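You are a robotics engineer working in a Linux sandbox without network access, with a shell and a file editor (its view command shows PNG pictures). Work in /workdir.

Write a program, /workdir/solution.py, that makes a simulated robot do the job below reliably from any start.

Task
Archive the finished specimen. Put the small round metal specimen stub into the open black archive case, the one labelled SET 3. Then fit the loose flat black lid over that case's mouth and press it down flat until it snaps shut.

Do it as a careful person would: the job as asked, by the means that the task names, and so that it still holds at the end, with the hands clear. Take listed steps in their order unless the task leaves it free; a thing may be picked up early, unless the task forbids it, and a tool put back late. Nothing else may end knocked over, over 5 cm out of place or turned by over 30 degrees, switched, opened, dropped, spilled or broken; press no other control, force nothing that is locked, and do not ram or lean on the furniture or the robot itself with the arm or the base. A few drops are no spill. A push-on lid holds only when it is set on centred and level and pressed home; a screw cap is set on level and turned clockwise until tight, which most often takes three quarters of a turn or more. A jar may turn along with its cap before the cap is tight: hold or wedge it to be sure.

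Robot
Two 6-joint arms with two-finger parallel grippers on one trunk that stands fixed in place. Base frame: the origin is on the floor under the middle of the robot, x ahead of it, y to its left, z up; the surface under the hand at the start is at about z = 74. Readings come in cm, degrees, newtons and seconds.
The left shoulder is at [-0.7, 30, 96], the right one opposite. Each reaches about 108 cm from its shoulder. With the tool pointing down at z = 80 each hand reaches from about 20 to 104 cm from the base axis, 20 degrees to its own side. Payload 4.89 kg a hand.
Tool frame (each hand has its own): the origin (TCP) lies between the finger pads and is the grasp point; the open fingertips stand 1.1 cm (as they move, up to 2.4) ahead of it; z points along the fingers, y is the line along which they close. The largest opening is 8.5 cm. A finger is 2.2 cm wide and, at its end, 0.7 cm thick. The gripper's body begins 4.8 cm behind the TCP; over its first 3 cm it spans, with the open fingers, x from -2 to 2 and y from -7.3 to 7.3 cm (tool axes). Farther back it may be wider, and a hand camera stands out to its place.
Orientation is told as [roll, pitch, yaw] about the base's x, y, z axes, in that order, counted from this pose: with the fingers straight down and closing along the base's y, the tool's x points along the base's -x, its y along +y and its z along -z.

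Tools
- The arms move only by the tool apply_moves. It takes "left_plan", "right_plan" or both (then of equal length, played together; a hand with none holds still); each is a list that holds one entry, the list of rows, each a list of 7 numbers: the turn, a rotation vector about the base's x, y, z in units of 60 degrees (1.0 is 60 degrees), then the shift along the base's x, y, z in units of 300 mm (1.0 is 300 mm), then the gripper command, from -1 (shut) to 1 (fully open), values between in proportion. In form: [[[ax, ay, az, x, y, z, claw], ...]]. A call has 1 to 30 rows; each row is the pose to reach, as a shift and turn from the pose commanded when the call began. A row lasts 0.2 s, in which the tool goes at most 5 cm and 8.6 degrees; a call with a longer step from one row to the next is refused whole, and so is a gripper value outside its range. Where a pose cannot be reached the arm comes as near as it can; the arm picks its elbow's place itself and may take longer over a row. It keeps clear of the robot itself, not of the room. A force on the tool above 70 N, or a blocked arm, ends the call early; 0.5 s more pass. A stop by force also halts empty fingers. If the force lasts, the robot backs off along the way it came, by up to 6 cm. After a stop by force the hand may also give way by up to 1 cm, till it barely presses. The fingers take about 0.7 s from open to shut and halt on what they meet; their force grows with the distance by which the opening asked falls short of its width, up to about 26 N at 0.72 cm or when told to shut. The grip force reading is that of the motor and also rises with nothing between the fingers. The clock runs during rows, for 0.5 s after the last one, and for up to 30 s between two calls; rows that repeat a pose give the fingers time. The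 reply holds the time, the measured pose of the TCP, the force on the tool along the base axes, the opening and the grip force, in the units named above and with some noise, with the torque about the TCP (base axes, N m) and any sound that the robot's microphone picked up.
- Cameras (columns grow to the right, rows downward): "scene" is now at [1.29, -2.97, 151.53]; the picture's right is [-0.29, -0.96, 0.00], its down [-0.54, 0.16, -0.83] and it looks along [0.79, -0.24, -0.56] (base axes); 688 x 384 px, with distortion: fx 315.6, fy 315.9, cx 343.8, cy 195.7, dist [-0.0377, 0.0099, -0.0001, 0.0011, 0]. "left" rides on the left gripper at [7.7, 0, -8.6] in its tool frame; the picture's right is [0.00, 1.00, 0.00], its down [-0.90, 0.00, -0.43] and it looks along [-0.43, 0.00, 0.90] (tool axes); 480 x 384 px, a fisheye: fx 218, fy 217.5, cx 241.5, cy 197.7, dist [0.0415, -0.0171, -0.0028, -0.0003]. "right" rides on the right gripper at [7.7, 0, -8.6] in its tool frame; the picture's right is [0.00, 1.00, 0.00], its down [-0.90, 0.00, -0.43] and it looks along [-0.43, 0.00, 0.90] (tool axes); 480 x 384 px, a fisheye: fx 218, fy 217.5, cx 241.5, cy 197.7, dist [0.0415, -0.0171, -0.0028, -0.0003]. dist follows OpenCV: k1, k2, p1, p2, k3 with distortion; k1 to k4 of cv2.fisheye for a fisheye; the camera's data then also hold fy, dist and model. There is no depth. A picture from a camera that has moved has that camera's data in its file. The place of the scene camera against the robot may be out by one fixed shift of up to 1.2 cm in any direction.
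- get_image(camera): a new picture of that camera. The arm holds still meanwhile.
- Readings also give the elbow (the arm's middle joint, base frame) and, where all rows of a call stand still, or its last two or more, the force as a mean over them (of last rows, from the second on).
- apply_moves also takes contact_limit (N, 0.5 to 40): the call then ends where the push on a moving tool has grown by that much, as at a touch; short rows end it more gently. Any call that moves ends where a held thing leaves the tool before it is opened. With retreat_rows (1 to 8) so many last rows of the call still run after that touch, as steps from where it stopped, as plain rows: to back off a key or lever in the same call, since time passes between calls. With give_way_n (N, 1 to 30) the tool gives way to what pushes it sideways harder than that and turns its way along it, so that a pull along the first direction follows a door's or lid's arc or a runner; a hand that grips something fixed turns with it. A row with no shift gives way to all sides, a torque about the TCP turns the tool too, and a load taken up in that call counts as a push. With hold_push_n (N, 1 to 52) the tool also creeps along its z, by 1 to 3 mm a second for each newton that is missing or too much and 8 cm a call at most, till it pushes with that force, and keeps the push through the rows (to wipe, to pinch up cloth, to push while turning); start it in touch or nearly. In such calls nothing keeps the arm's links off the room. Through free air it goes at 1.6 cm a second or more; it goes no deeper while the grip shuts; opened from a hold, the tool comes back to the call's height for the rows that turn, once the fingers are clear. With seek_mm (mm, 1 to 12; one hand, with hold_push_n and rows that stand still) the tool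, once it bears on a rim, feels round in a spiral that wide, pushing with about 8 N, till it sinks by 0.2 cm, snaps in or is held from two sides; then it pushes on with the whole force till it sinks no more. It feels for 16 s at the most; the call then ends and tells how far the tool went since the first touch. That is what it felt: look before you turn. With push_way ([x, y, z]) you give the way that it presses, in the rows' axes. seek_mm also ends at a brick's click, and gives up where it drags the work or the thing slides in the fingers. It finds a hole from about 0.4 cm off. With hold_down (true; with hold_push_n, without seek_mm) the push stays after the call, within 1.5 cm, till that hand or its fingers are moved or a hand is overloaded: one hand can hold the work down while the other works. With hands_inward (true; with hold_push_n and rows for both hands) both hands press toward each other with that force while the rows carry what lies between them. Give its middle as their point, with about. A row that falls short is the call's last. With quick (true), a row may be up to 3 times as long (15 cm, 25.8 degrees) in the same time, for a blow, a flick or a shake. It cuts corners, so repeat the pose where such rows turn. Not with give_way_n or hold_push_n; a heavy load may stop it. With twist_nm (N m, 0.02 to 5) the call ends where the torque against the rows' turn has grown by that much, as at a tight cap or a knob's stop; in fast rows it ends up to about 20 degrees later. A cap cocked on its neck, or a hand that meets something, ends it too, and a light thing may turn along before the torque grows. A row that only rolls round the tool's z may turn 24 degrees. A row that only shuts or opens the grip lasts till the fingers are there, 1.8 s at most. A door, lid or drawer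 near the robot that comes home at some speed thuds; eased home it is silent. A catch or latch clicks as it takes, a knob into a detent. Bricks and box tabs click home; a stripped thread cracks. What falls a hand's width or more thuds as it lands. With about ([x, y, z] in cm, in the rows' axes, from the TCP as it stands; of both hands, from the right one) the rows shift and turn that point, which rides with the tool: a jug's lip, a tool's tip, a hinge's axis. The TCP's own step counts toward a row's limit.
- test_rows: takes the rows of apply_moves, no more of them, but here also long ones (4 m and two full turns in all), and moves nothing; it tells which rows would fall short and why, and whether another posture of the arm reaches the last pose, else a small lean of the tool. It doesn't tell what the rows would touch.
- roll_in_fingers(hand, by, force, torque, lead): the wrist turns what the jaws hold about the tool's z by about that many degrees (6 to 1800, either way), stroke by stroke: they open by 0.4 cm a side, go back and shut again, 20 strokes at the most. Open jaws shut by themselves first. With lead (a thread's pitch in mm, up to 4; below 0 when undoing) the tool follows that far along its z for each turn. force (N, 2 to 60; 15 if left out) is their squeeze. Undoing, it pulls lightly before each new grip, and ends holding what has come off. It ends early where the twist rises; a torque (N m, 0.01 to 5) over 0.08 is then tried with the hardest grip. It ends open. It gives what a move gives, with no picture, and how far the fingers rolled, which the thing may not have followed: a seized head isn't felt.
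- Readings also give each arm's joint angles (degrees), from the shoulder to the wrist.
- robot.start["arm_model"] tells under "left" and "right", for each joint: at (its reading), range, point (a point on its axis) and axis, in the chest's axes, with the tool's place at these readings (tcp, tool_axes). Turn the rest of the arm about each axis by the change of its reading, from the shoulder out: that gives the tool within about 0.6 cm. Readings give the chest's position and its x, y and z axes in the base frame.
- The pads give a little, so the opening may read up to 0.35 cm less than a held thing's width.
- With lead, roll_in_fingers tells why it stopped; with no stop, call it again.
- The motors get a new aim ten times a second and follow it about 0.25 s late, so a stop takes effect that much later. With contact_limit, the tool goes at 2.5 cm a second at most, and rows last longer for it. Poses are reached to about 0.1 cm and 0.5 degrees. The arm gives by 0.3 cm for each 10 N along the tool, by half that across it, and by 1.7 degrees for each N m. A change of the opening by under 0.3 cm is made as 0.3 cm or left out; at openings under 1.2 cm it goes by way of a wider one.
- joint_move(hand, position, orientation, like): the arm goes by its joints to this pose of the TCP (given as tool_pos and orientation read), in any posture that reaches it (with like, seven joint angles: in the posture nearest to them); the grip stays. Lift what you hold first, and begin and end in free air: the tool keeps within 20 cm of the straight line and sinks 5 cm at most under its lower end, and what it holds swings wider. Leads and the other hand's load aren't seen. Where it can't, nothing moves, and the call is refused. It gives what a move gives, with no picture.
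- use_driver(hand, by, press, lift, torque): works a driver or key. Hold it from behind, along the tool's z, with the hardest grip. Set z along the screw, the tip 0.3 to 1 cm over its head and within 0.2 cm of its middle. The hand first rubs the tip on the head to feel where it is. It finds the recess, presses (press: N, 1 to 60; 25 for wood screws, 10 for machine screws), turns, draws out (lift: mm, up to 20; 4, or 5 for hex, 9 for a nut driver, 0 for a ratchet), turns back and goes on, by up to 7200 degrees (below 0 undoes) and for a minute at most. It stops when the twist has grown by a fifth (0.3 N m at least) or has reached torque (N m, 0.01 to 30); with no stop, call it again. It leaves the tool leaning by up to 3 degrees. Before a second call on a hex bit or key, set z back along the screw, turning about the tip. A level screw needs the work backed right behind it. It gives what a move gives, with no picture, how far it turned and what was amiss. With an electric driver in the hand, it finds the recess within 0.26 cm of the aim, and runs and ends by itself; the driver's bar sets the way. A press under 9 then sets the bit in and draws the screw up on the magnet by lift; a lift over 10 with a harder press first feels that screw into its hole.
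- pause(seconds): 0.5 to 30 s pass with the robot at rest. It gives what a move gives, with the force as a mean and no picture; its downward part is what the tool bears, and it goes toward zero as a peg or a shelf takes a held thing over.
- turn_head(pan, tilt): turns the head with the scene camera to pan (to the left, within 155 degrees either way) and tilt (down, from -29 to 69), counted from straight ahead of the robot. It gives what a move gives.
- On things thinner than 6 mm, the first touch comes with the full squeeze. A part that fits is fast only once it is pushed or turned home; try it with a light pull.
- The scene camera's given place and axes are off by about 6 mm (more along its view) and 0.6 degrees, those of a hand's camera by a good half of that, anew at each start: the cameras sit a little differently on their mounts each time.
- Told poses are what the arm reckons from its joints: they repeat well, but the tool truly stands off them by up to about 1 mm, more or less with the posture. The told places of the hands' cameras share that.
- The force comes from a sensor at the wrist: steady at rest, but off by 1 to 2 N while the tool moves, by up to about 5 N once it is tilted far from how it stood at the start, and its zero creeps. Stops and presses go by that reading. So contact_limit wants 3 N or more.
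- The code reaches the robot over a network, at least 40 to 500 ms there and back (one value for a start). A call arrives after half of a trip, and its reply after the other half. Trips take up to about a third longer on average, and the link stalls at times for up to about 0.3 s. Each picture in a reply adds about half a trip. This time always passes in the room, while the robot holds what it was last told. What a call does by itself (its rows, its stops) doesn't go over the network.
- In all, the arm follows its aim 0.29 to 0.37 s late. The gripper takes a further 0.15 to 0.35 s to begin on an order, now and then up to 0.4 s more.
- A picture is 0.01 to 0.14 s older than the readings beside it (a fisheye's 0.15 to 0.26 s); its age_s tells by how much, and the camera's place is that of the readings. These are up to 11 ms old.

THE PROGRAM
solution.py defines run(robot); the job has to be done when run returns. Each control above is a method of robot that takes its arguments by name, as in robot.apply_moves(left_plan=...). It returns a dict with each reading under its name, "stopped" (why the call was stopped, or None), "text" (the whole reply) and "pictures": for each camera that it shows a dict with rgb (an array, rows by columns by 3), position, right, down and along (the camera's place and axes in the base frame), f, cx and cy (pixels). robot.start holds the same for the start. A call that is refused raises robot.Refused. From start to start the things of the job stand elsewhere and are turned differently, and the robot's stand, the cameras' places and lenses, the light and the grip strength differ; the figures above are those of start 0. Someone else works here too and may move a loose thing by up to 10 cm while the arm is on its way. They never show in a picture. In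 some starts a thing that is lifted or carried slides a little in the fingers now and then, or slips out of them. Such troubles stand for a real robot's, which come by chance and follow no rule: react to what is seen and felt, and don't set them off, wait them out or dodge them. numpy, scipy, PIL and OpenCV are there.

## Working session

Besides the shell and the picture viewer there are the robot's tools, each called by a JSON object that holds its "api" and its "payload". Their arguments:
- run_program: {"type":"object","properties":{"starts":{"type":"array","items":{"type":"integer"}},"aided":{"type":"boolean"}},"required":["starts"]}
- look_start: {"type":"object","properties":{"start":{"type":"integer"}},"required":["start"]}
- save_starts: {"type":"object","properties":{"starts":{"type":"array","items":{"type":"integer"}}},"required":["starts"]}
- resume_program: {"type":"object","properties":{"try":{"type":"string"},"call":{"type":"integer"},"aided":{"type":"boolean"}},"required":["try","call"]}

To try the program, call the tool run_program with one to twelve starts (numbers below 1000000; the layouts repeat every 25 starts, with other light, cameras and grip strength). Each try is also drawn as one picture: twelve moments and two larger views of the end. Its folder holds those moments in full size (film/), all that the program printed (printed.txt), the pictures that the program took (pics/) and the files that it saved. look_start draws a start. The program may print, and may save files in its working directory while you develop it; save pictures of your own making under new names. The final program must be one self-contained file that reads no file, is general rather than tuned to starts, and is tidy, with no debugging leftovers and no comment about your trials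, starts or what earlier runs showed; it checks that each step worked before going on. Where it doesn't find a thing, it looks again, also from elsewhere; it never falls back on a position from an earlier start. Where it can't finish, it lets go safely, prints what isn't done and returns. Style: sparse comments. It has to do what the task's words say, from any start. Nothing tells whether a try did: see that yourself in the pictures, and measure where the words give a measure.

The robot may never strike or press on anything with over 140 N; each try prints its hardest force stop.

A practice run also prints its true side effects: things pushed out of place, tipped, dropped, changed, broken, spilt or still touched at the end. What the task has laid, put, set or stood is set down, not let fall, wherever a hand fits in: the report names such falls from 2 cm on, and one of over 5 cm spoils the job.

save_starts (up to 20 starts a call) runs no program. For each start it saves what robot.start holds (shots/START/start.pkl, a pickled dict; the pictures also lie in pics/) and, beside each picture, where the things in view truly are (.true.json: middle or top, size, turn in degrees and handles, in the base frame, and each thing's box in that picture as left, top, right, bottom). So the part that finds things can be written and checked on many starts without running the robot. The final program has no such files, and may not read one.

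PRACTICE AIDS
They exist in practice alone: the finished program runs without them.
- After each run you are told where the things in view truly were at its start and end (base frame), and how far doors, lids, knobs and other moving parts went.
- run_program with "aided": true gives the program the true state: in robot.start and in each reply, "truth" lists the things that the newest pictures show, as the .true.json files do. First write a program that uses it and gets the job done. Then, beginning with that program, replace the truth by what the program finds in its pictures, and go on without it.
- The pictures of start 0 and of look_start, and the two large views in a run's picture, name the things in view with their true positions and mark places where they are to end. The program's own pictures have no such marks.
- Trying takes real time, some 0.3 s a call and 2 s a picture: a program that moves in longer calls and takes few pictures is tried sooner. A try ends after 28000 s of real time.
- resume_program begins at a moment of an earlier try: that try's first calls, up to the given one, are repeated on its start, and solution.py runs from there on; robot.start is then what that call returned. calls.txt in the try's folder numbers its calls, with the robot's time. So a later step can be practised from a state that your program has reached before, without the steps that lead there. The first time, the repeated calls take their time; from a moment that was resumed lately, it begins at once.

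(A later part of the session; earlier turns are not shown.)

```bash
cd /workdir/dev; ls -la; wc -l p1_vision.py p2_model.py p3_job.py; cat mk.sh; cat spy.py; echo; cat a.txt; echo; cat b.txt
```

```text
total 48436
drwxr-xr-x 2 agent agent     4096 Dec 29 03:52 .
drwxr-xr-x 8 agent agent     4096 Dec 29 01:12 ..
-rw-r--r-- 1 agent agent     1156 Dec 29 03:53 a.txt
-rw-r--r-- 1 agent agent     1165 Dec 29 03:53 b.txt
-rw-r--r-- 1 agent agent     1166 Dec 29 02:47 b1.py
-rw-r--r-- 1 agent agent      903 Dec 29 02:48 b2.py
-rw-r--r-- 1 agent agent     1092 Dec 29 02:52 b3.py
-rw-r--r-- 1 agent agent  9119255 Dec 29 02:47 bench1.pkl
-rw-r--r-- 1 agent agent     2687 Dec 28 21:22 cam.py
-rw-r--r-- 1 agent agent  7082136 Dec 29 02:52 cands.pkl
-rw-r--r-- 1 agent agent 32669451 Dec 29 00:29 close.pkl
-rw-r--r-- 1 agent agent      935 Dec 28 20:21 e1.py
-rw-r--r-- 1 agent agent     1038 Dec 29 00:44 e10.py
-rw-r--r-- 1 agent agent    13478 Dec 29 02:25 e11.py
-rw-r--r-- 1 agent agent     2596 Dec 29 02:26 e12.py
-rw-r--r-- 1 agent agent     1683 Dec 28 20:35 e2.py
-rw-r--r-- 1 agent agent     1607 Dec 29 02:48 e20.py
-rw-r--r-- 1 agent agent     7685 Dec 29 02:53 e21.py
-rw-r--r-- 1 agent agent     2158 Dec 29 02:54 e22.py
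-rw-r--r-- 1 agent agent     1517 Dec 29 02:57 e23.py
-rw-r--r-- 1 agent agent     2468 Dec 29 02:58 e24.py
-rw-r--r-- 1 agent agent      752 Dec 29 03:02 e25.py
-rw-r--r-- 1 agent agent      160 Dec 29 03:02 e26.py
-rw-r--r-- 1 agent agent     5474 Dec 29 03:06 e27.py
-rw-r--r-- 1 agent agent      608 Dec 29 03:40 e28.py
-rw-r--r-- 1 agent agent     4770 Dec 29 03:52 e29.py
-rw-r--r-- 1 agent agent      584 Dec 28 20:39 e3.py
-rw-r--r-- 1 agent agent     1435 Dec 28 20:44 e4.py
-rw-r--r-- 1 agent agent     1405 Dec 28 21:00 e5.py
-rw-r--r-- 1 agent agent      495 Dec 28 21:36 e6.py
-rw-r--r-- 1 agent agent      682 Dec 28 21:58 e7.py
-rw-r--r-- 1 agent agent      513 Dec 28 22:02 e8.py
-rw-r--r-- 1 agent agent     1173 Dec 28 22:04 e9.py
-rw-r--r-- 1 agent agent      373 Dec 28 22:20 ed.py
-rw-r--r-- 1 agent agent     1269 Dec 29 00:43 h.py
-rw-r--r-- 1 agent agent     1222 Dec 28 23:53 lay.py
-rw-r--r-- 1 agent agent     4872 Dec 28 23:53 layouts.pkl
-rw-r--r-- 1 agent agent      355 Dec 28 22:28 lg.sh
-rw-r--r-- 1 agent agent     1770 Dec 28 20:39 lib0.py
-rw-r--r-- 1 agent agent      118 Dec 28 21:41 mk.sh
-rw-r--r-- 1 agent agent      182 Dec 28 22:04 mke.py
-rw-r--r-- 1 agent agent      139 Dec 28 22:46 mkx.sh
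-rw-r--r-- 1 agent agent    19410 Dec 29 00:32 p1_024.txt
-rw-r--r-- 1 agent agent    19496 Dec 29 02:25 p1_029.txt
-rw-r--r-- 1 agent agent    20813 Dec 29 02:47 p1_031.txt
-rw-r--r-- 1 agent agent    17653 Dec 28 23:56 p1_old.txt
-rw-r--r-- 1 agent agent    21743 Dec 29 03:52 p1_vision.py
-rw-r--r-- 1 agent agent     6027 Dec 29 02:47 p2_031.txt
-rw-r--r-- 1 agent agent     7046 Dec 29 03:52 p2_model.py
-rw-r--r-- 1 agent agent     5635 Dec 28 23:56 p2_old.txt
-rw-r--r-- 1 agent agent    27581 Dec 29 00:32 p3_024.txt
-rw-r--r-- 1 agent agent    29541 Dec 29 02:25 p3_029.txt
-rw-r--r-- 1 agent agent    31855 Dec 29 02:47 p3_031.txt
-rw-r--r-- 1 agent agent    36592 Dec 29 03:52 p3_job.py
-rw-r--r-- 1 agent agent    25333 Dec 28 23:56 p3_old.txt
-rw-r--r-- 1 agent agent     1650 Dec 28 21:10 room.py
-rw-r--r-- 1 agent agent      960 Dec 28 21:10 room2.py
-rw-r--r-- 1 agent agent      910 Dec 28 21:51 room3.py
-rw-r--r-- 1 agent agent      809 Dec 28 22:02 room4.py
-rw-r--r-- 1 agent agent      566 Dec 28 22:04 room5.py
-rw-r--r-- 1 agent agent      663 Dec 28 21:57 show.py
-rw-r--r-- 1 agent agent     1259 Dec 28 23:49 sm.py
-rw-r--r-- 1 agent agent     1302 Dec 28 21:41 spy.py
-rw-r--r-- 1 agent agent     2529 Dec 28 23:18 stubdet.py
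-rw-r--r-- 1 agent agent      711 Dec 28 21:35 t1.py
-rw-r--r-- 1 agent agent     1974 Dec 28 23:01 t10.py
-rw-r--r-- 1 agent agent      630 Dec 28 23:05 t11.py
-rw-r--r-- 1 agent agent      583 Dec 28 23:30 t12.py
-rw-r--r-- 1 agent agent     2854 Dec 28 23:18 t13.py
-rw-r--r-- 1 agent agent     1415 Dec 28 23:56 t14.py
-rw-r--r-- 1 agent agent      989 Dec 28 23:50 t15.py
-rw-r--r-- 1 agent agent     1077 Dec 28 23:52 t16.py
-rw-r--r-- 1 agent agent     1208 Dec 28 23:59 t17.py
-rw-r--r-- 1 agent agent     1196 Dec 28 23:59 t18.py
-rw-r--r-- 1 agent agent     1378 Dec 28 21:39 t2.py
-rw-r--r-- 1 agent agent     1528 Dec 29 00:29 t20.py
-rw-r--r-- 1 agent agent      797 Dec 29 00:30 t21.py
-rw-r--r-- 1 agent agent      853 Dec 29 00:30 t22.py
-rw-r--r-- 1 agent agent      692 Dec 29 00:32 t23.py
-rw-r--r-- 1 agent agent      680 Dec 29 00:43 t24.py
-rw-r--r-- 1 agent agent     1139 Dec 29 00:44 t25.py
-rw-r--r-- 1 agent agent      818 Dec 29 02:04 t26.py
-rw-r--r-- 1 agent agent     1428 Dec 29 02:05 t27.py
-rw-r--r-- 1 agent agent     1601 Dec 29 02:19 t28.py
-rw-r--r-- 1 agent agent      986 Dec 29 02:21 t29.py
-rw-r--r-- 1 agent agent      791 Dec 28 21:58 t3.py
-rw-r--r-- 1 agent agent     1111 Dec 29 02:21 t30.py
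-rw-r--r-- 1 agent agent     1453 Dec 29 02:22 t31.py
-rw-r--r-- 1 agent agent     1419 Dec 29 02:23 t32.py
-rw-r--r-- 1 agent agent     1430 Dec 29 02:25 t33.py
-rw-r--r-- 1 agent agent      700 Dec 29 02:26 t34.py
-rw-r--r-- 1 agent agent     1359 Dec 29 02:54 t35.py
-rw-r--r-- 1 agent agent     1985 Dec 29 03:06 t36.py
-rw-r--r-- 1 agent agent      791 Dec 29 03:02 t37.py
-rw-r--r-- 1 agent agent      959 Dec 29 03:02 t38.py
-rw-r--r-- 1 agent agent      427 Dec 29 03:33 t39.py
-rw-r--r-- 1 agent agent     1004 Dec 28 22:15 t4.py
-rw-r--r-- 1 agent agent      967 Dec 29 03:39 t40.py
-rw-r--r-- 1 agent agent     1215 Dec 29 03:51 t41.py
-rw-r--r-- 1 agent agent      828 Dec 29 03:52 t42.py
-rw-r--r-- 1 agent agent      480 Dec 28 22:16 t5.py
-rw-r--r-- 1 agent agent      940 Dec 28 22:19 t6.py
-rw-r--r-- 1 agent agent      530 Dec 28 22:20 t7.py
-rw-r--r-- 1 agent agent      392 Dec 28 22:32 t8.py
-rw-r--r-- 1 agent agent      804 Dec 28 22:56 t9.py
-rw-r--r-- 1 agent agent     2009 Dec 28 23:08 x1.py
-rw-r--r-- 1 agent agent      430 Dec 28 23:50 x2.py
-rw-r--r-- 1 agent agent     1595 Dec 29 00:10 x3.py
-rw-r--r-- 1 agent agent     1962 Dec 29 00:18 x4.py
-rw-r--r-- 1 agent agent     1389 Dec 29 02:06 x5.py
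-rw-r--r-- 1 agent agent      408 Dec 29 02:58 x6.py
-rw-r--r-- 1 agent agent      313 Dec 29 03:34 x7.py
-rw-r--r-- 1 agent agent     1739 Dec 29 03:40 x8.py
  450 p1_vision.py
  134 p2_model.py
  737 p3_job.py
 1321 total
cd /workdir/dev; cat p1_vision.py p2_model.py p3_job.py spy.py > ../solution.py; python3 -m py_compile ../solution.py


import pickle as _pickle, time as _time, traceback as _tb
np.set_printoptions(precision=2, suppress=True, linewidth=200)
_LOG = []
def log(*a):
    _LOG.append(' '.join(str(np.round(x, 2)) if isinstance(x, (float, np.floating, np.ndarray)) else str(x) for x in a))
class _Spy:
    def __init__(s, r): s._r = r; s.start = r.start; s.Refused = r.Refused; s.rec = [('start', {}, r.start)]; s.n = 0
    def __getattr__(s, name):
        def f(**kw):
            g = getattr(s._r, name)(**kw); s.n += 1
            s.rec.append((name, kw, g))
            if name == 'get_image': _LOG.append(f'   #{s.n} image {kw["camera"]}')
            else:
                h = 'left' if 'left_plan' in kw else 'right'
                _LOG.append(f'   #{s.n} t{g["time_s"]} {name if name != "apply_moves" else ""} {h[0]} {g[h+"_tool_pos"]} {g[h+"_orientation"]} w{g[h+"_width"]} g{g[h+"_gripper_force"]} F{g[h+"_contact_force"]} {[k for k in kw if "plan" not in k] or ""} {(g["stopped"] or "")[:110]} {g.get("heard") or ""}')
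            return g
        return f
_run = run
def run(robot):
    s = _Spy(robot)
    try:
        _run(s)
    except Exception:
        _LOG.append(_tb.format_exc()); raise
    finally:
        open('log.txt', 'w').write('\n'.join(_LOG) + '\n'); _pickle.dump(s.rec, open('rec.pkl', 'wb'))

0 r [-20.   0.] (8,28,0) (14,10,-90) (29,11,-90)
1 r [-20.   0.] (8,28,0) (14,6,0) (28,6,0)
2 r [-10.   0.] (5,28,81) (8,12,81) (24,7,81)
3 r [-10.  15.] (5,34,15) (8,14,-57) (10,5,-57)
4 r [-20.   0.] (8,28,0) (16,12,-66) (22,6,-66)
5 r [-20.   0.] (8,28,0) (16,6,-96) (31,4,-96)
6 r [-10.  15.] (5,34,15) (14,10,-90) (29,9,-90)
7 r [-10.  15.] (6,32,0) (6,12,0) (18,5,0)
8 r [-10.  15.] (5,34,15) (14,12,-79) (22,3,-79)
9 r [-10.   0.] (6,32,0) (6,12,0) (18,4,0)
10 r [-10.   0.] (5,28,0) (14,12,-92) (24,3,-92)
11 r [-20.   0.] (8,28,0) (14,10,-90) (29,11,-90)
12 r [-10.   0.] (5,28,0) (14,14,-95) (14,6,-95)
13 r [-20.   0.] (8,28,0) (14,14,-106) (10,7,-106)
14 r [-10.   0.] (5,28,0) (10,6,42) (24,5,42)
15 r [-10.  15.] (5,34,15) (8,14,-80) (7,5,-80)
16 r [-10.  15.] (6,32,-58) (10,9,-58)
17 r [-20.   0.] (8,28,0) (8,6,46) (21,7,46)
18 r [-20.   0.] (8,28,0) (6,12,0) (17,5,0)
19 r [-10.   0.] (6,32,-38) (8,9,-38)
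20 r [-20.   0.] (8,28,0) (6,14,-50) (9,8,-50)
21 r [-20.   0.] (8,28,42) (6,12,42) (19,4,42)
22 r [-10.  15.] (5,34,15) (14,8,-90) (29,9,-90)
23 r [-10.  15.] (6,31,-17) (6,10,-17) (14,6,-17)
24 r [-10.  15.] (6,32,-57) (11,9,-57)

0 r [-20.  15.] (8,28,15) (14,10,-90) (29,11,-90)
1 r [-20.   0.] (8,28,0) (14,6,0) (28,6,0)
2 r [-20.   0.] (8,28,40) (10,10,40) (23,6,40)
3 r [-20.   0.] (8,28,0) (6,12,-57) (10,6,-57)
4 r [-20.  15.] (8,28,15) (16,12,-66) (22,6,-66)
5 r [-20.   0.] (8,28,0) (16,6,-96) (31,4,-96)
6 r [-20.   0.] (8,28,0) (14,10,-90) (29,10,-90)
7 r [-20.   0.] (8,28,0) (6,12,30) (18,5,30)
8 r [-20.   0.] (8,28,0) (14,12,-79) (22,4,-79)
9 r [-20.   0.] (8,28,34) (6,12,34) (18,4,34)
10 r [-20.   0.] (8,28,0) (14,12,-92) (24,3,-92)
11 r [-20.   0.] (8,28,0) (14,10,-90) (29,11,-90)
12 r [-20.   0.] (8,28,0) (14,14,-95) (14,6,-95)
13 r [-20.   0.] (8,28,0) (14,14,-106) (10,7,-106)
14 r [-20.   0.] (8,28,0) (10,6,0) (24,5,0)
15 r [-20.   0.] (8,28,0) (8,14,-80) (7,5,-80)
16 r [-20.   0.] (6,32,-58) (10,9,-58)
17 r [-20.   0.] (8,28,0) (8,6,46) (21,7,46)
18 r [-20.   0.] (8,28,0) (6,12,0) (17,5,0)
19 r [-20.   0.] (6,32,-38) (7,9,-38)
20 r [-20.   0.] (8,28,0) (6,14,-50) (9,8,-50)
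21 r [-20.   0.] (8,28,42) (6,12,42) (19,4,42)
22 r [-20.   0.] (8,28,0) (14,8,-90) (30,9,-90)
23 r [-20.   0.] (8,28,0) (6,10,-17) (14,6,-17)
24 r [-20.   0.] (8,28,0) (6,14,-57) (11,9,-57)
```

```bash
cd /workdir/dev; cat p1_vision.py
```

```text
"""Put the specimen stub into the open archive case, then fit its lid and snap it shut.

Lengths are in cm and angles in degrees, in the base frame. A "spot" is (x, y, yaw) and
a "pose" is (x, y, z, roll, pitch, yaw), as the robot reads it out.
"""
import cv2
import numpy as np
from scipy.ndimage import gaussian_filter1d, map_coordinates
from scipy.optimize import least_squares
from scipy.spatial.transform import Rotation

TABLE = 74.0
LENGTH, WIDTH, HEIGHT, WALL = 17.0, 7.2, 18.4, 0.3
RIM = TABLE + HEIGHT
LID_THICK, LID_BEVEL, STAND_HEIGHT = 0.6, 0.17, 3.5
STUB_RADIUS, STUB_HEIGHT = 1.25, 1.8
LID_LEVELS = (TABLE + STAND_HEIGHT + LID_THICK, TABLE + LID_THICK)
BENCH_DEPTH, BENCH_SPAN = 45.0, 110.0
CASE_LEEWAY = (1, 1, 0, 0, 0, 5)

OPEN = 8.5
UP = np.array([0.0, 0.0, 1.0])
FINGERS_DOWN = np.diag([-1.0, 1.0, -1.0])


def turn(vector):
    return Rotation.from_rotvec(vector, degrees=True).as_matrix()


def wrap(angle, period=360.0):
    return (angle + period / 2) % period - period / 2


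def place(spots, points):
    """Points given in the frame of a spot or pose (or of many), in the base frame."""
    spots, points = np.asarray(spots, float), np.asarray(points, float)
    if spots.shape[-1] == 6:
        return spots[..., None, :3] + points @ np.swapaxes(attitude(spots), -1, -2)
    spots = spots[..., None, :]
    c, s = np.cos(np.radians(spots[..., 2])), np.sin(np.radians(spots[..., 2]))
    x = spots[..., 0] + c * points[:, 0] - s * points[:, 1]
    y = spots[..., 1] + s * points[:, 0] + c * points[:, 1]
    return np.stack([x, y, np.broadcast_to(points[:, 2], x.shape)], -1)


def at(spot, x, y, z):
    return place(spot, [[x, y, z]])[0]


def local(spot, points):
    return (np.asarray(points) - [spot[0], spot[1], 0.0]) @ turn(UP * spot[2])


def lattice(*axes):
    return np.stack(np.meshgrid(*axes, indexing="ij"), -1).reshape(-1, len(axes))


def around(middle, reach, step):
    return middle + np.arange(-reach, reach + step / 2, step)


def circle(radius, z):
    angles = np.radians(np.arange(0, 360, 10))
    return np.column_stack([radius * np.cos(angles), radius * np.sin(angles), np.full(len(angles), z)])


def tip_reach(width):
    """How far the fingertips stand ahead of the TCP at this opening."""
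    return float(np.interp(width, [2.4, 3.5, 5.0, 6.5, 7.2, OPEN], [2.42, 2.35, 2.16, 1.81, 1.62, 1.14]))


def corner_drop(lean):
    """How far a leaning fingertip's lower corner lies below its middle."""
    return 1.1 * abs(np.sin(np.radians(lean)))


def pose_at(point, yaw=0.0, pitch=0.0, roll=0.0):
    return np.array([*point, roll, pitch, yaw], float)


def spot_of(pose):
    return pose[[0, 1, 5]]


def attitude(pose):
    return Rotation.from_euler("xyz", np.asarray(pose)[..., 3:], degrees=True).as_matrix()


def compose(pose, inner):
    """A pose that is given in the frame of another, in the base frame."""
    angles = Rotation.from_matrix(attitude(pose) @ attitude(inner)).as_euler("xyz", degrees=True)
    return np.concatenate([pose[..., :3] + (attitude(pose) @ inner[..., :3, None])[..., 0], angles], -1)


def inverse(pose):
    angles = Rotation.from_matrix(attitude(pose).T).as_euler("xyz", degrees=True)
    return np.concatenate([-pose[:3] @ attitude(pose), angles])


def tool_axes(pose):
    return attitude(pose) @ FINGERS_DOWN


def shifted(pose, shift):
    return np.concatenate([pose[..., :3] + shift, pose[..., 3:]], -1)


def backed(pose, distance):
    return shifted(pose, -distance * tool_axes(pose)[..., 2])


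def same_place(one, other, tolerance):
    return np.linalg.norm(one[:2] - other[:2]) < tolerance and abs(wrap(one[5] - other[5], 180)) < 5 * tolerance


class View:
    """A picture with its camera. Places outside it or behind the hand read as NaN."""

    def __init__(self, picture, tool=None, width=OPEN):
        self.lens, self.tool, self.width = picture, tool, width
        self.grey = picture["rgb"].astype(np.float32).mean(2)
        self.bright = np.percentile(self.grey, 75)
        self.held_lid = None
        self.correct(np.zeros(6))

    def correct(self, error):
        """Apply a mounting error: a shift and a turn, both in the camera's own axes."""
        axes = np.column_stack([self.lens[key] for key in ("right", "down", "along")])
        self.eye = self.lens["position"] + axes @ error[:3]
        self.axes = axes @ turn(error[3:])

    def pixels(self, points):
        x, y, z = np.moveaxis((points - self.eye) @ self.axes, -1, 0)
        lens, k = self.lens, self.lens["dist"]
        r = np.hypot(x, y) + 1e-9
        angle = np.arctan2(r, z)
        if lens["model"] == "fisheye":
            scale = angle * np.polyval([k[3], k[2], k[1], k[0], 1], angle ** 2) / r
        else:
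            r2 = np.tan(np.minimum(angle, 1.1)) ** 2
            scale = np.polyval([k[4], k[1], k[0], 1], r2) * np.sqrt(r2) / r
        return lens["f"] * x * scale + lens["cx"], lens["fy"] * y * scale + lens["cy"], angle

    def through(self, points, z):
        """Where the lines of sight to these points cross the level z."""
        return self.eye + (points - self.eye) * (z - self.eye[2]) / (points[..., 2:] - self.eye[2])

    def hidden(self, points):
        if self.tool is None:
            return False
        axes = tool_axes(self.tool)
        eye = (self.eye - self.tool[:3]) @ axes
        dx, dy, dz = np.moveaxis((points - self.eye) @ axes, -1, 0)
        half, tip = self.width / 2, tip_reach(self.width)
        hidden = -dx > 1.35 * dz
        for x in (-1.4, 0.0, 1.4):
            t = (x - eye[0]) / np.minimum(dx, -1e-6)
            y, z = np.abs(eye[1] + t * dy), eye[2] + t * dz
            hidden |= (z < tip + 0.6) & (y > half - 0.5) & (y < half + 1.7)
            hidden |= (z < tip - 2.2) & (y > half - 0.5 + 0.9 * np.minimum(z - tip + 3.0, 0)) & (y < 9.0)
        if self.held_lid is not None:
            eye, rays = (self.eye - self.held_lid[:3]) @ attitude(self.held_lid), (points - self.eye) @ attitude(self.held_lid)
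            x, y, _ = np.moveaxis(eye - rays * eye[2] / np.minimum(rays[..., 2:], -1e-6), -1, 0)
            hidden |= (np.abs(x) < LENGTH / 2 + 1.5) & (np.abs(y) < WIDTH / 2 + 0.5)
        return hidden

    def sample(self, points, image=None):
        u, v, angle = self.pixels(points)
        values = map_coordinates(self.grey if image is None else image, [v, u], order=1, cval=np.nan)
        return np.where((angle > 1.04) | self.hidden(points), np.nan, values)

    def shade(self):
        """Logarithmic brightness, so that differences do not depend on the exposure."""
        return np.log(cv2.GaussianBlur(self.grey, (0, 0), 0.7) + 0.06 * self.bright)


def contrast(views, pairs, spots, scale=0.4, floor=-1.0):
    """For each spot, how well the first point of every pair looks lighter than the second."""
    pairs, total = np.asarray(pairs, float), np.zeros(len(spots))
    for view in views:
        shade = view.shade()
        for i in range(0, len(spots), 2000):
            light, dark = (view.sample(place(spots[i:i + 2000], pairs[:, k]), shade) for k in (0, 1))
            total[i:i + 2000] += np.nan_to_num(np.tanh((light - dark) / scale)).clip(floor).mean(1)
    return total / len(views)


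def best_spot(views, pairs, spots, scale=0.4, floor=-1.0):
    scores = contrast(views, pairs, spots, scale, floor)
    return spots[scores.argmax()], scores.max()


def peak_spot(views, pairs, spots, scale):
    """The middle of the best-scoring spots, which is finer than their spacing."""
    scores = contrast(views, pairs, spots, scale)
    weights = np.maximum(scores - 0.9 * scores.max(), 1e-9)
    return weights @ spots / weights.sum(), scores.max()


def outline(inset, z, spacing=2.0):
    """Points round a case-sized rectangle, moved inward by inset, and the outward normals there."""
    a, b = LENGTH / 2, WIDTH / 2
    long, short = (np.linspace(1 - h, h - 1, int(round(2 * h / spacing))) for h in (a, b))
    rows = [(x, s * (b - inset), z, 0, s, 0) for s in (-1, 1) for x in long]
    rows += [(s * (a - inset), y, z, s, 0, 0) for s in (-1, 1) for y in short]
    return np.hsplit(np.array(rows, float), 2)


def bench_pairs(gap):
    """Light and dark points either side of the bench's edges and of the two shut cases."""
    top = RIM + LID_THICK
    pairs = [((gap, y, TABLE), (0, y, TABLE - gap)) for y in np.arange(3, 75, 6)]
    pairs += [((BENCH_DEPTH - gap, y, TABLE), (BENCH_DEPTH + gap, y, TABLE)) for y in np.arange(45, 90, 5)]
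    pairs += [((x, gap, TABLE), (x, -gap, TABLE)) for x in np.arange(2, 44, 4)]
    pairs += [((x, 29.6 + gap, top), (x, 29.6 - gap, top)) for x in np.arange(24, 40, 3)]
    pairs += [((22.5, 14.2 - gap, z), (22.5, 14.2 + gap, z)) for z in (76, 79, 82)]
    pairs += [((22.5, 29.6 + gap, z), (22.5, 29.6 - gap, z)) for z in (76, 79, 82, 85, 92)]
    for y in (16.0, 17.8, 19.6, 24.2, 26.0, 27.8):
        pairs += [((39.5 + gap, y, top), (39.5 - gap, y, top)), ((22.5, y, 89.3), (22.5, y, 86.2)),
                  ((22.5, y, 89.3), (22.5, y, 92.0))]
    return pairs


def find_bench(views, near=None):
    """The spot of the bench's front right corner and how clearly it is seen."""
    if near is None:
        near, _ = best_spot(views, bench_pairs(1.3), lattice(around(50, 24, 1.5), around(-30, 30, 1.5), around(0, 9, 3)))
    fine = lattice(around(near[0], 2.4, 0.3), around(near[1], 2.4, 0.3), around(near[2], 2.5, 0.5))
    return peak_spot(views, bench_pairs(0.6), fine, 0.6)


def border_pairs(z, inside, outside):
    inner, normal = outline(inside, z)
    return np.stack([inner + normal * (inside + outside), inner], 1)


def bench_spots(bench, xs, ys, yaws):
    grid = lattice(xs, ys, yaws)
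    return np.column_stack([place(bench, grid)[:, :2], grid[:, 2] + bench[2]])


def off_shut_cases(bench, spots):
    x, y, _ = local(bench, spots).T
    return spots[(x < 19) | (y < 11.5) | (y > 43)]


def sharpen(views, pairs, spot, reach=1.5, floor=-1.0):
    spots = lattice(around(spot[0], reach, 0.25), around(spot[1], reach, 0.25), around(spot[2], 9, 1.5))
    return best_spot(views, pairs, spots, floor=floor)[0]


def find_case(views, bench):
    """The spot of a case-sized mouth that is nearly black, and darker than what lies round it."""
    spots = off_shut_cases(bench, bench_spots(bench, np.arange(0, BENCH_DEPTH), np.arange(-2, 32), np.arange(-90, 90, 7.5)))
    inside = place(spots, lattice([-6, -2, 2, 6], [-1.5, 1.5], [RIM]))
    scores = contrast(views, border_pairs(RIM, WALL + 0.7, 0.7), spots, 0.6)
    for view in views:
        darker = np.log(0.26 * view.bright) - view.sample(inside, view.shade())
        scores += 0.5 * np.nan_to_num(np.tanh(darker / 0.4)).mean(1) / len(views)
    return spots[scores.argmax()]


def mouth_shows(view, case):
    """The share of the case's mouth, as far as it is in view, that looks black."""
    shades = view.sample(place(case, lattice(np.arange(-7.5, 8), [-2.5, -1, 1, 2.5], [0])))
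    return (shades < 0.26 * view.bright).sum() / max(np.isfinite(shades).sum(), 1)


def stub_shows_inside(view, case):
    """Whether a stub-sized light disc or ring stands out from the grain on the case's black floor."""
    middles = place(case, lattice(around(0, 7, 0.15), around(0, 2.1, 0.15), [2 - HEIGHT]))
    x, y, _ = local(spot_of(case), view.through(middles, RIM)).T
    middles = middles[(np.abs(x) < LENGTH / 2 - 1.5) & (np.abs(y) < WIDTH / 2 - 1.5)]
    grey = cv2.GaussianBlur(view.grey, (0, 0), 0.6)
    rim, floor = (view.sample(middles[:, None] + circle(radius, 0), grey).mean(1) for radius in (1.15, 1.6))
    steps = (rim - floor)[np.isfinite(rim - floor)]
    return len(steps) > 300 and steps.max() - np.median(steps) > 7.1 * np.median(np.abs(steps - np.median(steps)))


def trace(view, face, open_top):
    """Rays, in the camera's axes, to the edge of a lid's top face or the inner edge of a case's rim."""
    points, normals = outline(WALL * open_top, 0, 1.3)
    if not open_top:
        # Where the camera sees the lid's side, the outline is that side's lower edge.
        facing = (((view.eye - face[:3]) @ attitude(face) - points) * normals).sum(1) > 0
        points[:, 2] = np.where(facing, LID_BEVEL - LID_THICK, -LID_BEVEL)
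    offsets, along = around(0, 0.64, 0.04), np.linspace(-0.55, 0.55, 9)
    strips = (points[:, None, None] + normals[:, None, None] * offsets[:, None, None]
              + np.cross(UP, normals)[:, None, None] * along[:, None])
    profiles = view.sample(face[:3] + strips @ attitude(face).T).mean(2)
    seen = np.isfinite(profiles).all(1)
    points, normals, profiles = points[seen], normals[seen], profiles[seen]
    if open_top and seen.any():
        # Capping at the rim's own brightness hides the stronger outer edge.
        profiles = np.minimum(profiles, np.median(profiles[:, np.searchsorted(offsets, WALL / 2)]))
    if not open_top:
        # Over the black mouth the lid is the lighter side of its edge.
        profiles = profiles * np.where(profiles.min(1) < 0.55 * profiles[:, :4].mean(1), -1, 1)[:, None]
    slope = gaussian_filter1d(profiles, 1.3, axis=1, order=1, mode="nearest")
    peaks = slope.max(1, keepdims=True)
    weights = np.maximum(slope - 0.6 * peaks, 1e-9) * (np.abs(offsets - offsets[slope.argmax(1), None]) < 0.17)
    found = points + normals * (weights @ offsets / weights.sum(1))[:, None]
    rays = (face[:3] + found @ attitude(face).T - view.eye) @ view.axes
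    clear = peaks[:, 0] > (0.006 if open_top else 0.025) * view.bright
    return rays[clear], points[clear], normals[clear], seen.sum() if open_top else clear.sum()


def edge_errors(view, face, rays, points, normals):
    eye, rays = (view.eye - face[:3]) @ attitude(face), rays @ view.axes.T @ attitude(face)
    return ((eye - rays * (eye[2] - points[:, 2:]) / rays[:, 2:] - points) * normals).sum(1)


def fit_face(views, face, leeway, open_top, calibrate=False):
    """Fit a rim or lid top to its edges. Gives its pose, or None, and the camera's error if asked for."""
    guess, leeway = face, np.maximum(leeway, 1e-4)
    scale = np.concatenate([leeway, [0.3] * 3 + [0.35] * 3 if calibrate else []])
    unknown = np.zeros(len(scale))

    def errors(unknown):
        values = unknown * scale
        for view in views if calibrate else []:
            view.correct(values[6:])
        return [edge_errors(view, compose(guess, values[:6]), *edges[:3]) for view, edges in zip(views, traces)]

    for _ in range(4):
        traces = [trace(view, face, open_top) for view in views]
        unknown = least_squares(lambda u: np.concatenate(errors(u) + [0.02 * u]), unknown, loss="cauchy", f_scale=0.06).x
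        face = compose(guess, unknown[:6] * leeway)
    good = np.abs(np.concatenate(errors(unknown))) < 0.13
    sides = np.abs(np.concatenate([edges[2] for edges in traces])[good]).sum(0)
    sound = good.sum() >= 0.6 * sum(edges[3] for edges in traces) and sides[0] >= 3 and sides[1] >= (8 if open_top else 5)
    return (face if sound else None), (unknown * scale)[6:]


def measure_case(view, bench, expected):
    """The pose of the open case's rim, where it is expected or else anywhere on the bench, or None."""
    for search in (lambda: spot_of(expected), lambda: find_case([view], bench)):
        spot = sharpen([view], border_pairs(RIM, WALL + 0.2, -WALL / 2), search())
        case, _ = fit_face([view], pose_at((*spot[:2], RIM), spot[2]), CASE_LEEWAY, True)
        if case is not None:
            return case
    return None


def fit_lid(views, near, reach):
    """The pose of a level lid's top face within reach of this one, or None."""
    pairs = border_pairs(near[2], 0.25, 0.25)
    spot = sharpen(views, np.concatenate([pairs, pairs[:, ::-1]]), spot_of(near), reach, 0.0)
    return fit_face(views, pose_at((*spot[:2], near[2]), spot[2]), CASE_LEEWAY, False)[0]


def find_lid(views, bench):
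    """The pose of a lid-sized dark top on the stand or the bench, or None."""
    spots = off_shut_cases(bench, bench_spots(bench, np.arange(0, BENCH_DEPTH), np.arange(0, 40), np.arange(-90, 90, 7.5)))
    found = [(*best_spot(views, border_pairs(z, 0.8, 0.8), spots, 0.6, 0.0), z) for z in LID_LEVELS]
    spot, score, z = max(found, key=lambda item: item[1])
    log("find lid", spot, z, score)
    if score < 0.52:
        return None
    spot = sharpen(views, border_pairs(z, 0.25, 0.25), spot, floor=0.0)
    return pose_at((*spot[:2], z), spot[2])


def box_distance(points, box):
    spot, low, high, margin = box
    points = local(spot, points)
    return np.linalg.norm(np.maximum(np.maximum(np.subtract(low, points), points - high), 0), axis=-1) - margin


def screened(eye, points, box):
    """Whether the box, a little enlarged, stands between the eye and each point."""
    spot, low, high, margin = box
    eye = local(spot, eye)
    rays = local(spot, points) - eye + 1e-9
    enter, leave = (np.subtract(low, margin + 0.2) - eye) / rays, (np.add(high, margin + 0.2) - eye) / rays
    first, last = np.minimum(enter, leave).max(-1), np.maximum(enter, leave).min(-1)
    return (first < last) & (first < 1) & (last > 0)


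def mounting_error(picture, tool, width):
    """The shift of a hand's camera that puts the pads where they are seen; zero if they do not show well."""
    half, tip = width / 2, tip_reach(width) - 0.2
    edge = [(x, tip) for x in (-0.6, 0, 0.6)] + [(-1.12, z) for z in tip - np.arange(0.5, 3.4, 0.7)]
    pairs = [((x, half - 0.15, z), (x, half + 0.15, z)) for x, z in edge]
    pairs += [((1.18, y, tip + 0.1), (0.78, y, tip - 0.1)) for y in half + np.linspace(0.1, 0.6, 4)]
    pairs = np.concatenate([pairs, np.multiply(pairs, [1, -1, 1])]) @ FINGERS_DOWN
    view = View(picture)
    shifts = lattice(around(0, 0.9, 0.06), around(0, 0.9, 0.06), around(0, 0.9, 0.3)) @ view.axes.T
    seen, score = peak_spot([view], pairs, tool + np.pad(shifts, ((0, 0), (0, 3))), 0.6)
    return np.pad((tool - seen)[:3] @ view.axes, (0, 3)) * (score > 0.7)


def upright_stub(view, near):
    """The middle of the stub near this point, from the black disc on its top; None if that does not show."""
    pairs = np.stack([circle(radius, near[2] + 0.78) for radius in (1.4, 1.0)], 1)
    spot, score = peak_spot([view], pairs, lattice(around(near[0], 3, 0.1), around(near[1], 3, 0.1), [0]), 0.4)
    return np.array([*spot[:2], near[2]]) if score > 0.65 else None


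def structure(dx, dy):
    """How much the brightness varies, in the direction where it varies least, round each cell."""
    seen = np.isfinite(dx + dy)
    disc = cv2.getStructuringElement(cv2.MORPH_ELLIPSE, (31, 31)).astype(float)
    count = cv2.filter2D(seen.astype(float), -1, disc) + 1
    x, y, xx, yy, xy = (cv2.filter2D(np.where(seen, term, 0), -1, disc) / count for term in (dx, dy, dx * dx, dy * dy, dx * dy))
    xx, yy, xy = xx - x * x, yy - y * y, xy - x * y
    return np.sqrt(np.maximum((xx + yy) / 2 - np.hypot((xx - yy) / 2, xy), 0)) * seen


def outline_scores(plan, room):
    """How well a closed, stub-sized outline of any shade shows round each millimetre cell of a plan view."""
    dx, dy = np.gradient(cv2.GaussianBlur(plan, (5, 5), 1.3).astype(float), 0.1)
    # Squaring the gradient makes light-to-dark and dark-to-light edges count alike.
    edges = np.nan_to_num((dx + 1j * dy) ** 2) / (np.nan_to_num(dx ** 2 + dy ** 2) + 0.01)
    layers = [layer.astype(np.float32) for layer in (edges.real, edges.imag, 0.12 * np.isnan(dx + dy))]
    cells, scores = np.add.outer(around(0, 2, 0.1), 1j * around(0, 2, 0.1)), 0.0
    # On end the stub looks round, on its side nearly square.
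    for corners, heading in ((0, 0), (0.11, 0), (0.11, 30), (0.11, 60)):
        gap = np.abs(cells) - STUB_RADIUS - corners * (1 + np.cos(4 * (np.angle(cells) - np.radians(heading))))
        normals, sectors = np.arctan2(*np.gradient(gap)[::-1]), []
        for way in np.exp(1j * np.radians(np.arange(0, 360, 60))):
            weights = np.exp(-(gap / 0.3) ** 2 - (1.5 * np.angle(cells / way)) ** 2)
            kernels = weights / weights.sum() * [np.cos(2 * normals), np.sin(2 * normals), np.ones_like(gap)]
            sectors.append(sum(cv2.filter2D(layer, -1, kernel) for layer, kernel in zip(layers, kernels)))
        scores = np.maximum(scores, np.mean(sectors, 0) - 0.6 * np.std(sectors, 0))
    # Soft shadows beside things can close an outline too, but have little structure.
    return scores * np.interp(structure(dx, dy) * np.interp(room, [1, 5], [1, 3]), [0.1, 0.32], [0, 1])


def stub_candidates(view, surface, screens, near, reach):
    """Rows of (x, y, z, score) for what may be the stub on top of the surface box, within reach of a point."""
    spot, low, high, _ = surface
    low, high = np.add(low, [0.4, 0.4, 0]), np.subtract(high, [0.4, 0.4, 0])
    middle = low if near is None else local(spot, near)
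    xs, ys = (np.arange(max(low[k], middle[k] - reach) - 2, min(high[k], middle[k] + reach) + 2, 0.1) for k in (0, 1))
    if min(len(xs), len(ys)) < 42:
        return []
    points = place(spot, lattice(xs, ys, [high[2] + 1.3])).reshape(len(xs), len(ys), 3)
    plan = view.sample(points, np.log(view.grey + 0.06 * view.bright))
    plan[box_distance(view.through(points, high[2]), (spot, low, high, 0)) > 0.01] = np.nan
    for box in screens:
        plan[screened(view.eye, points, box)] = np.nan
    scores = outline_scores(plan, np.min([box_distance(points + 2 * UP, box) for box in screens], 0))
    peaks = (scores == cv2.dilate(scores, np.ones((25, 25)))) & (scores > 0.1)
    found = []
    for i, j in np.argwhere(peaks[20:-20, 20:-20]) + 20:
        patch = np.s_[i - 9:i + 10, j - 9:j + 10]
        weights = np.maximum(scores[patch] - 0.4 * scores[i, j], 0)
        found.append((*np.tensordot(weights / weights.sum(), points[patch], 2)[:2], high[2] + STUB_HEIGHT / 2, scores[i, j]))
    return found
```

```bash
cd /workdir/dev; cat p2_model.py
```

```text
# Fixtures, measured from the bench's front right corner: (low corner, high corner, margin).
FIXTURES = {
    "binder": ((12.5, 33.0, TABLE), (37.5, 40.0, TABLE + 29), 0),
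    "shut cases": ((22.5, 14.2, TABLE), (39.5, 29.6, RIM + LID_THICK), 0),
    "stand": ((5.5, 19.0, TABLE), (14.5, 25.0, TABLE + STAND_HEIGHT), 0),
    "duct": ((44.0, -50, 87), (60, 200, 98.5), 0),
    "wall": ((48.5, -200, 0), (60, 200, 250), 0),
    "coater": ((-14, -50, 60), (36, -12.5, 92), 0),
    "chamber": ((18.8, -27.5, 92), (18.8, -27.5, 114), 11.3),
    "chamber handle": ((4.5, -32, 113), (23, -23, 120), 0),
    "post": ((21, -18, 92), (25.5, -14, 110.3), 0),
    "cable foot": ((27.8, -14, 93), (29, -9, 102), 0.5),
    "cable": ((27.2, -14, 102), (29, -6.1, 112), 0.5),
    "cable arch": ((28.3, -25, 112), (29, -9, 117), 0.5),
}

SIDE = {"left": 1.0, "right": -1.0}
HAND_CAMERA = np.array([7.7, 0.0, -8.6])
SHOULDER = np.array([6.0, 42.0, 96.0])
UPPER_ARM, FOREARM, WRIST_ACROSS, WRIST_AHEAD, WRIST_BACK = 42.5, 39.2, 12.7, 10.0, 24.2
WRIST_TWIST = 168.0


def hand_spheres(width):
    """The gripper, its camera and the last link as rows of (x, y, z, radius) in the tool frame."""
    half, tip = width / 2, tip_reach(width)
    side = [(x, half + 0.35, tip - 0.4, 0.4) for x in (-0.7, 0.7)]
    side += [(x, half + 0.7, tip - z, 0.7) for x in (-0.45, 0.45) for z in (1.4, 2.6)]
    side += [(0, half + 1.0, tip - 4.2, 1.4), (0, 2.0, -6.5, 2.1), (-4.3, 1.1, -9.8, 1.5), (-4.3, 1.1, -11.5, 1.5)]
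    side += list(np.linspace((0, half + 2.2, tip - 5.2, 1.5), (0, 5.0 + 0.2 * half, -6.3 - 0.6 * half, 1.6), 4))
    rows = side + [(x, -y, z, r) for x, y, z, r in side]
    rows += [(8.4, 0, -10.1, 2.4), (5.5, 0, -11.5, 1.6)] + [(0, 0, z, 4.0) for z in (-11.5, -14, -16.5, -19, -23, -26)]
    return np.array(rows)


def arm_spheres(hand, poses, carried):
    """Centres and radii of spheres that cover the arm at each pose, and whether it reaches them."""
    axes, tcp = tool_axes(poses), poses[:, :3]
    shoulder = SHOULDER * [1, SIDE[hand], 1]
    last = tcp - WRIST_BACK * axes[:, :, 2]
    dx, dy = (last - shoulder)[:, :2].T
    heading = np.arctan2(dy, dx) + SIDE[hand] * np.arcsin(np.minimum(13.3 / np.hypot(dx, dy), 1))
    ahead = np.column_stack([np.cos(heading), np.sin(heading), 0 * heading])
    left = np.cross(UP, ahead)
    link = np.cross(axes[:, :, 2], left)
    link /= np.linalg.norm(link, axis=1, keepdims=True)
    middle = last - WRIST_AHEAD * link
    first = middle + WRIST_ACROSS * SIDE[hand] * left
    out, rise = ((first - shoulder) * ahead).sum(1), first[:, 2] - shoulder[2]
    span = np.hypot(out, rise)
    lift = np.arctan2(rise, out) + np.arccos(np.minimum((UPPER_ARM ** 2 + span ** 2 - FOREARM ** 2) / (2 * UPPER_ARM * span), 1))
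    elbow = shoulder + UPPER_ARM * (np.cos(lift)[:, None] * ahead + np.sin(lift)[:, None] * UP)
    covers = ((last, middle, (0.4, 0.8)), (middle, first, (-0.15, 0.15, 0.5, 0.85, 1.16)), (first, elbow, np.arange(0.1, 0.8, 0.1)))
    links = [a + t * (b - a) for a, b, steps in covers for t in steps]
    bulge = [middle + t * (first - middle) + 4.4 * (np.cos(a) * ahead + np.sin(a) * UP)
             for t in (0.75, 1.0, 1.2) for a in np.radians([-90, -60, -30, 0, 30])]
    centres = np.concatenate([tcp[:, None] + carried[:, :3] @ axes.transpose(0, 2, 1), np.stack(links + bulge, 1)], 1)
    twist = np.degrees(np.arccos(np.clip(-(link * axes[:, :, 0]).sum(1), -1, 1)))
    reachable = (span < UPPER_ARM + FOREARM - 0.8) & (twist < WRIST_TWIST)
    return centres, np.concatenate([carried[:, 3], [4.1] * len(links), [3.2] * len(bulge)]), reachable


def clearance(hand, poses, carried, boxes):
    """The least gap between the arm and the boxes at each pose; negative where it is out of reach."""
    centres, radii, reachable = arm_spheres(hand, np.atleast_2d(poses), carried)
    gaps = np.min([(box_distance(centres, box) - radii).min(1) for box in boxes], 0)
    headroom = (centres[..., 2] - radii - TABLE)[:, radii > 1.45].min(1)
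    return np.where(reachable, np.minimum(gaps, headroom), -5.0)


def slab(spot, low, high):
    return spot, (-LENGTH / 2, -WIDTH / 2, low), (LENGTH / 2, WIDTH / 2, high), 0


def walls(spot):
    a, b = LENGTH / 2, WIDTH / 2
    corners = [((-a, y, TABLE), (a, y + WALL, RIM)) for y in (-b, b - WALL)]
    corners += [((x, -b, TABLE), (x + WALL, b, RIM)) for x in (-a, a - WALL)]
    return [(spot, low, high, 0) for low, high in corners]


def between(start, end, count):
    return start + np.linspace(0, 1, count + 1)[1:, None] * (end - start)


def stride(start, end):
    return np.linalg.norm(end[:3] - start[:3]) + 0.15 * np.abs(end[3:] - start[3:]).sum()


def eased(start, end):
    count = int(1.6 * max(np.linalg.norm(end[:3] - start[:3]) / 4.4, np.abs(end[3:] - start[3:]).sum() / 7.5)) + 2
    return start + (1 - np.cos(between(0, np.pi, count))) / 2 * (end - start)


def fall_risk(poses, bench):
    """A cost for carrying something high up or near the bench's edges."""
    x, y, z = local(bench, poses[:, :3]).T
    return (0.08 * (z - TABLE) + 0.3 * np.maximum(8 - np.minimum(x, y), 0)).sum()


def detours(start, goal, bench):
    """Lists of corner poses between start and goal: none, over the top, or round the side."""
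    level = max(start[2], goal[2])
    ways = [[]]
    for z in [level] + [z for z in (82, 90, 99, 104, 110, 116, 122) if z > level]:
        up, down = shifted(start, UP * (z - start[2])), shifted(goal, UP * (z - goal[2]))
        ways += [[up, down], [up, np.concatenate([down[:3], up[3:]]), down]]
    ways += [[np.concatenate([point, [level], goal[3:]])] for point in between(start[:2], goal[:2], 5)[:-1]]
    for point in place(bench, lattice([3, 5, 8, 14, 20, 26, 32, 38], np.arange(4, 72, 6), [level])):
        ways += [[np.concatenate([point, angles])] for angles in (start[3:], goal[3:])]
    return ways


def route(hand, start, goal, carried, boxes, bench, loaded):
    """Corner poses of a short way to the goal that keeps clear of the boxes, or None."""
    need = min(1.0, clearance(hand, np.array([start, goal]), carried, boxes).min() - 0.2)
    best, lowest = None, np.inf
    for leave, enter in ((0, 0), (0, 9), (9, 0), (9, 9)):
        first, last = backed(start, leave), backed(goal, enter)
        ways = [[first, *way, last, goal] for way in detours(first, last, bench)]
        paths = [np.concatenate([between(a, b, int(stride(a, b)) + 1) for a, b in zip([start] + way, way)]) for way in ways]
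        costs = [len(path) + 2 * len(way) + loaded * fall_risk(path, bench) for way, path in zip(ways, paths)]
        for i in np.argsort(costs):
            if costs[i] >= lowest:
                break
            gaps = clearance(hand, paths[i], carried, boxes)
            cost = costs[i] + (np.maximum(2.5 - gaps, 0) ** 2).sum()
            if gaps.min() > need and cost < lowest:
                best, lowest = ways[i], cost
        if best is not None:
            return [corner for corner, before in zip(best, [start] + best) if stride(before, corner) > 0.4]
    return None
```

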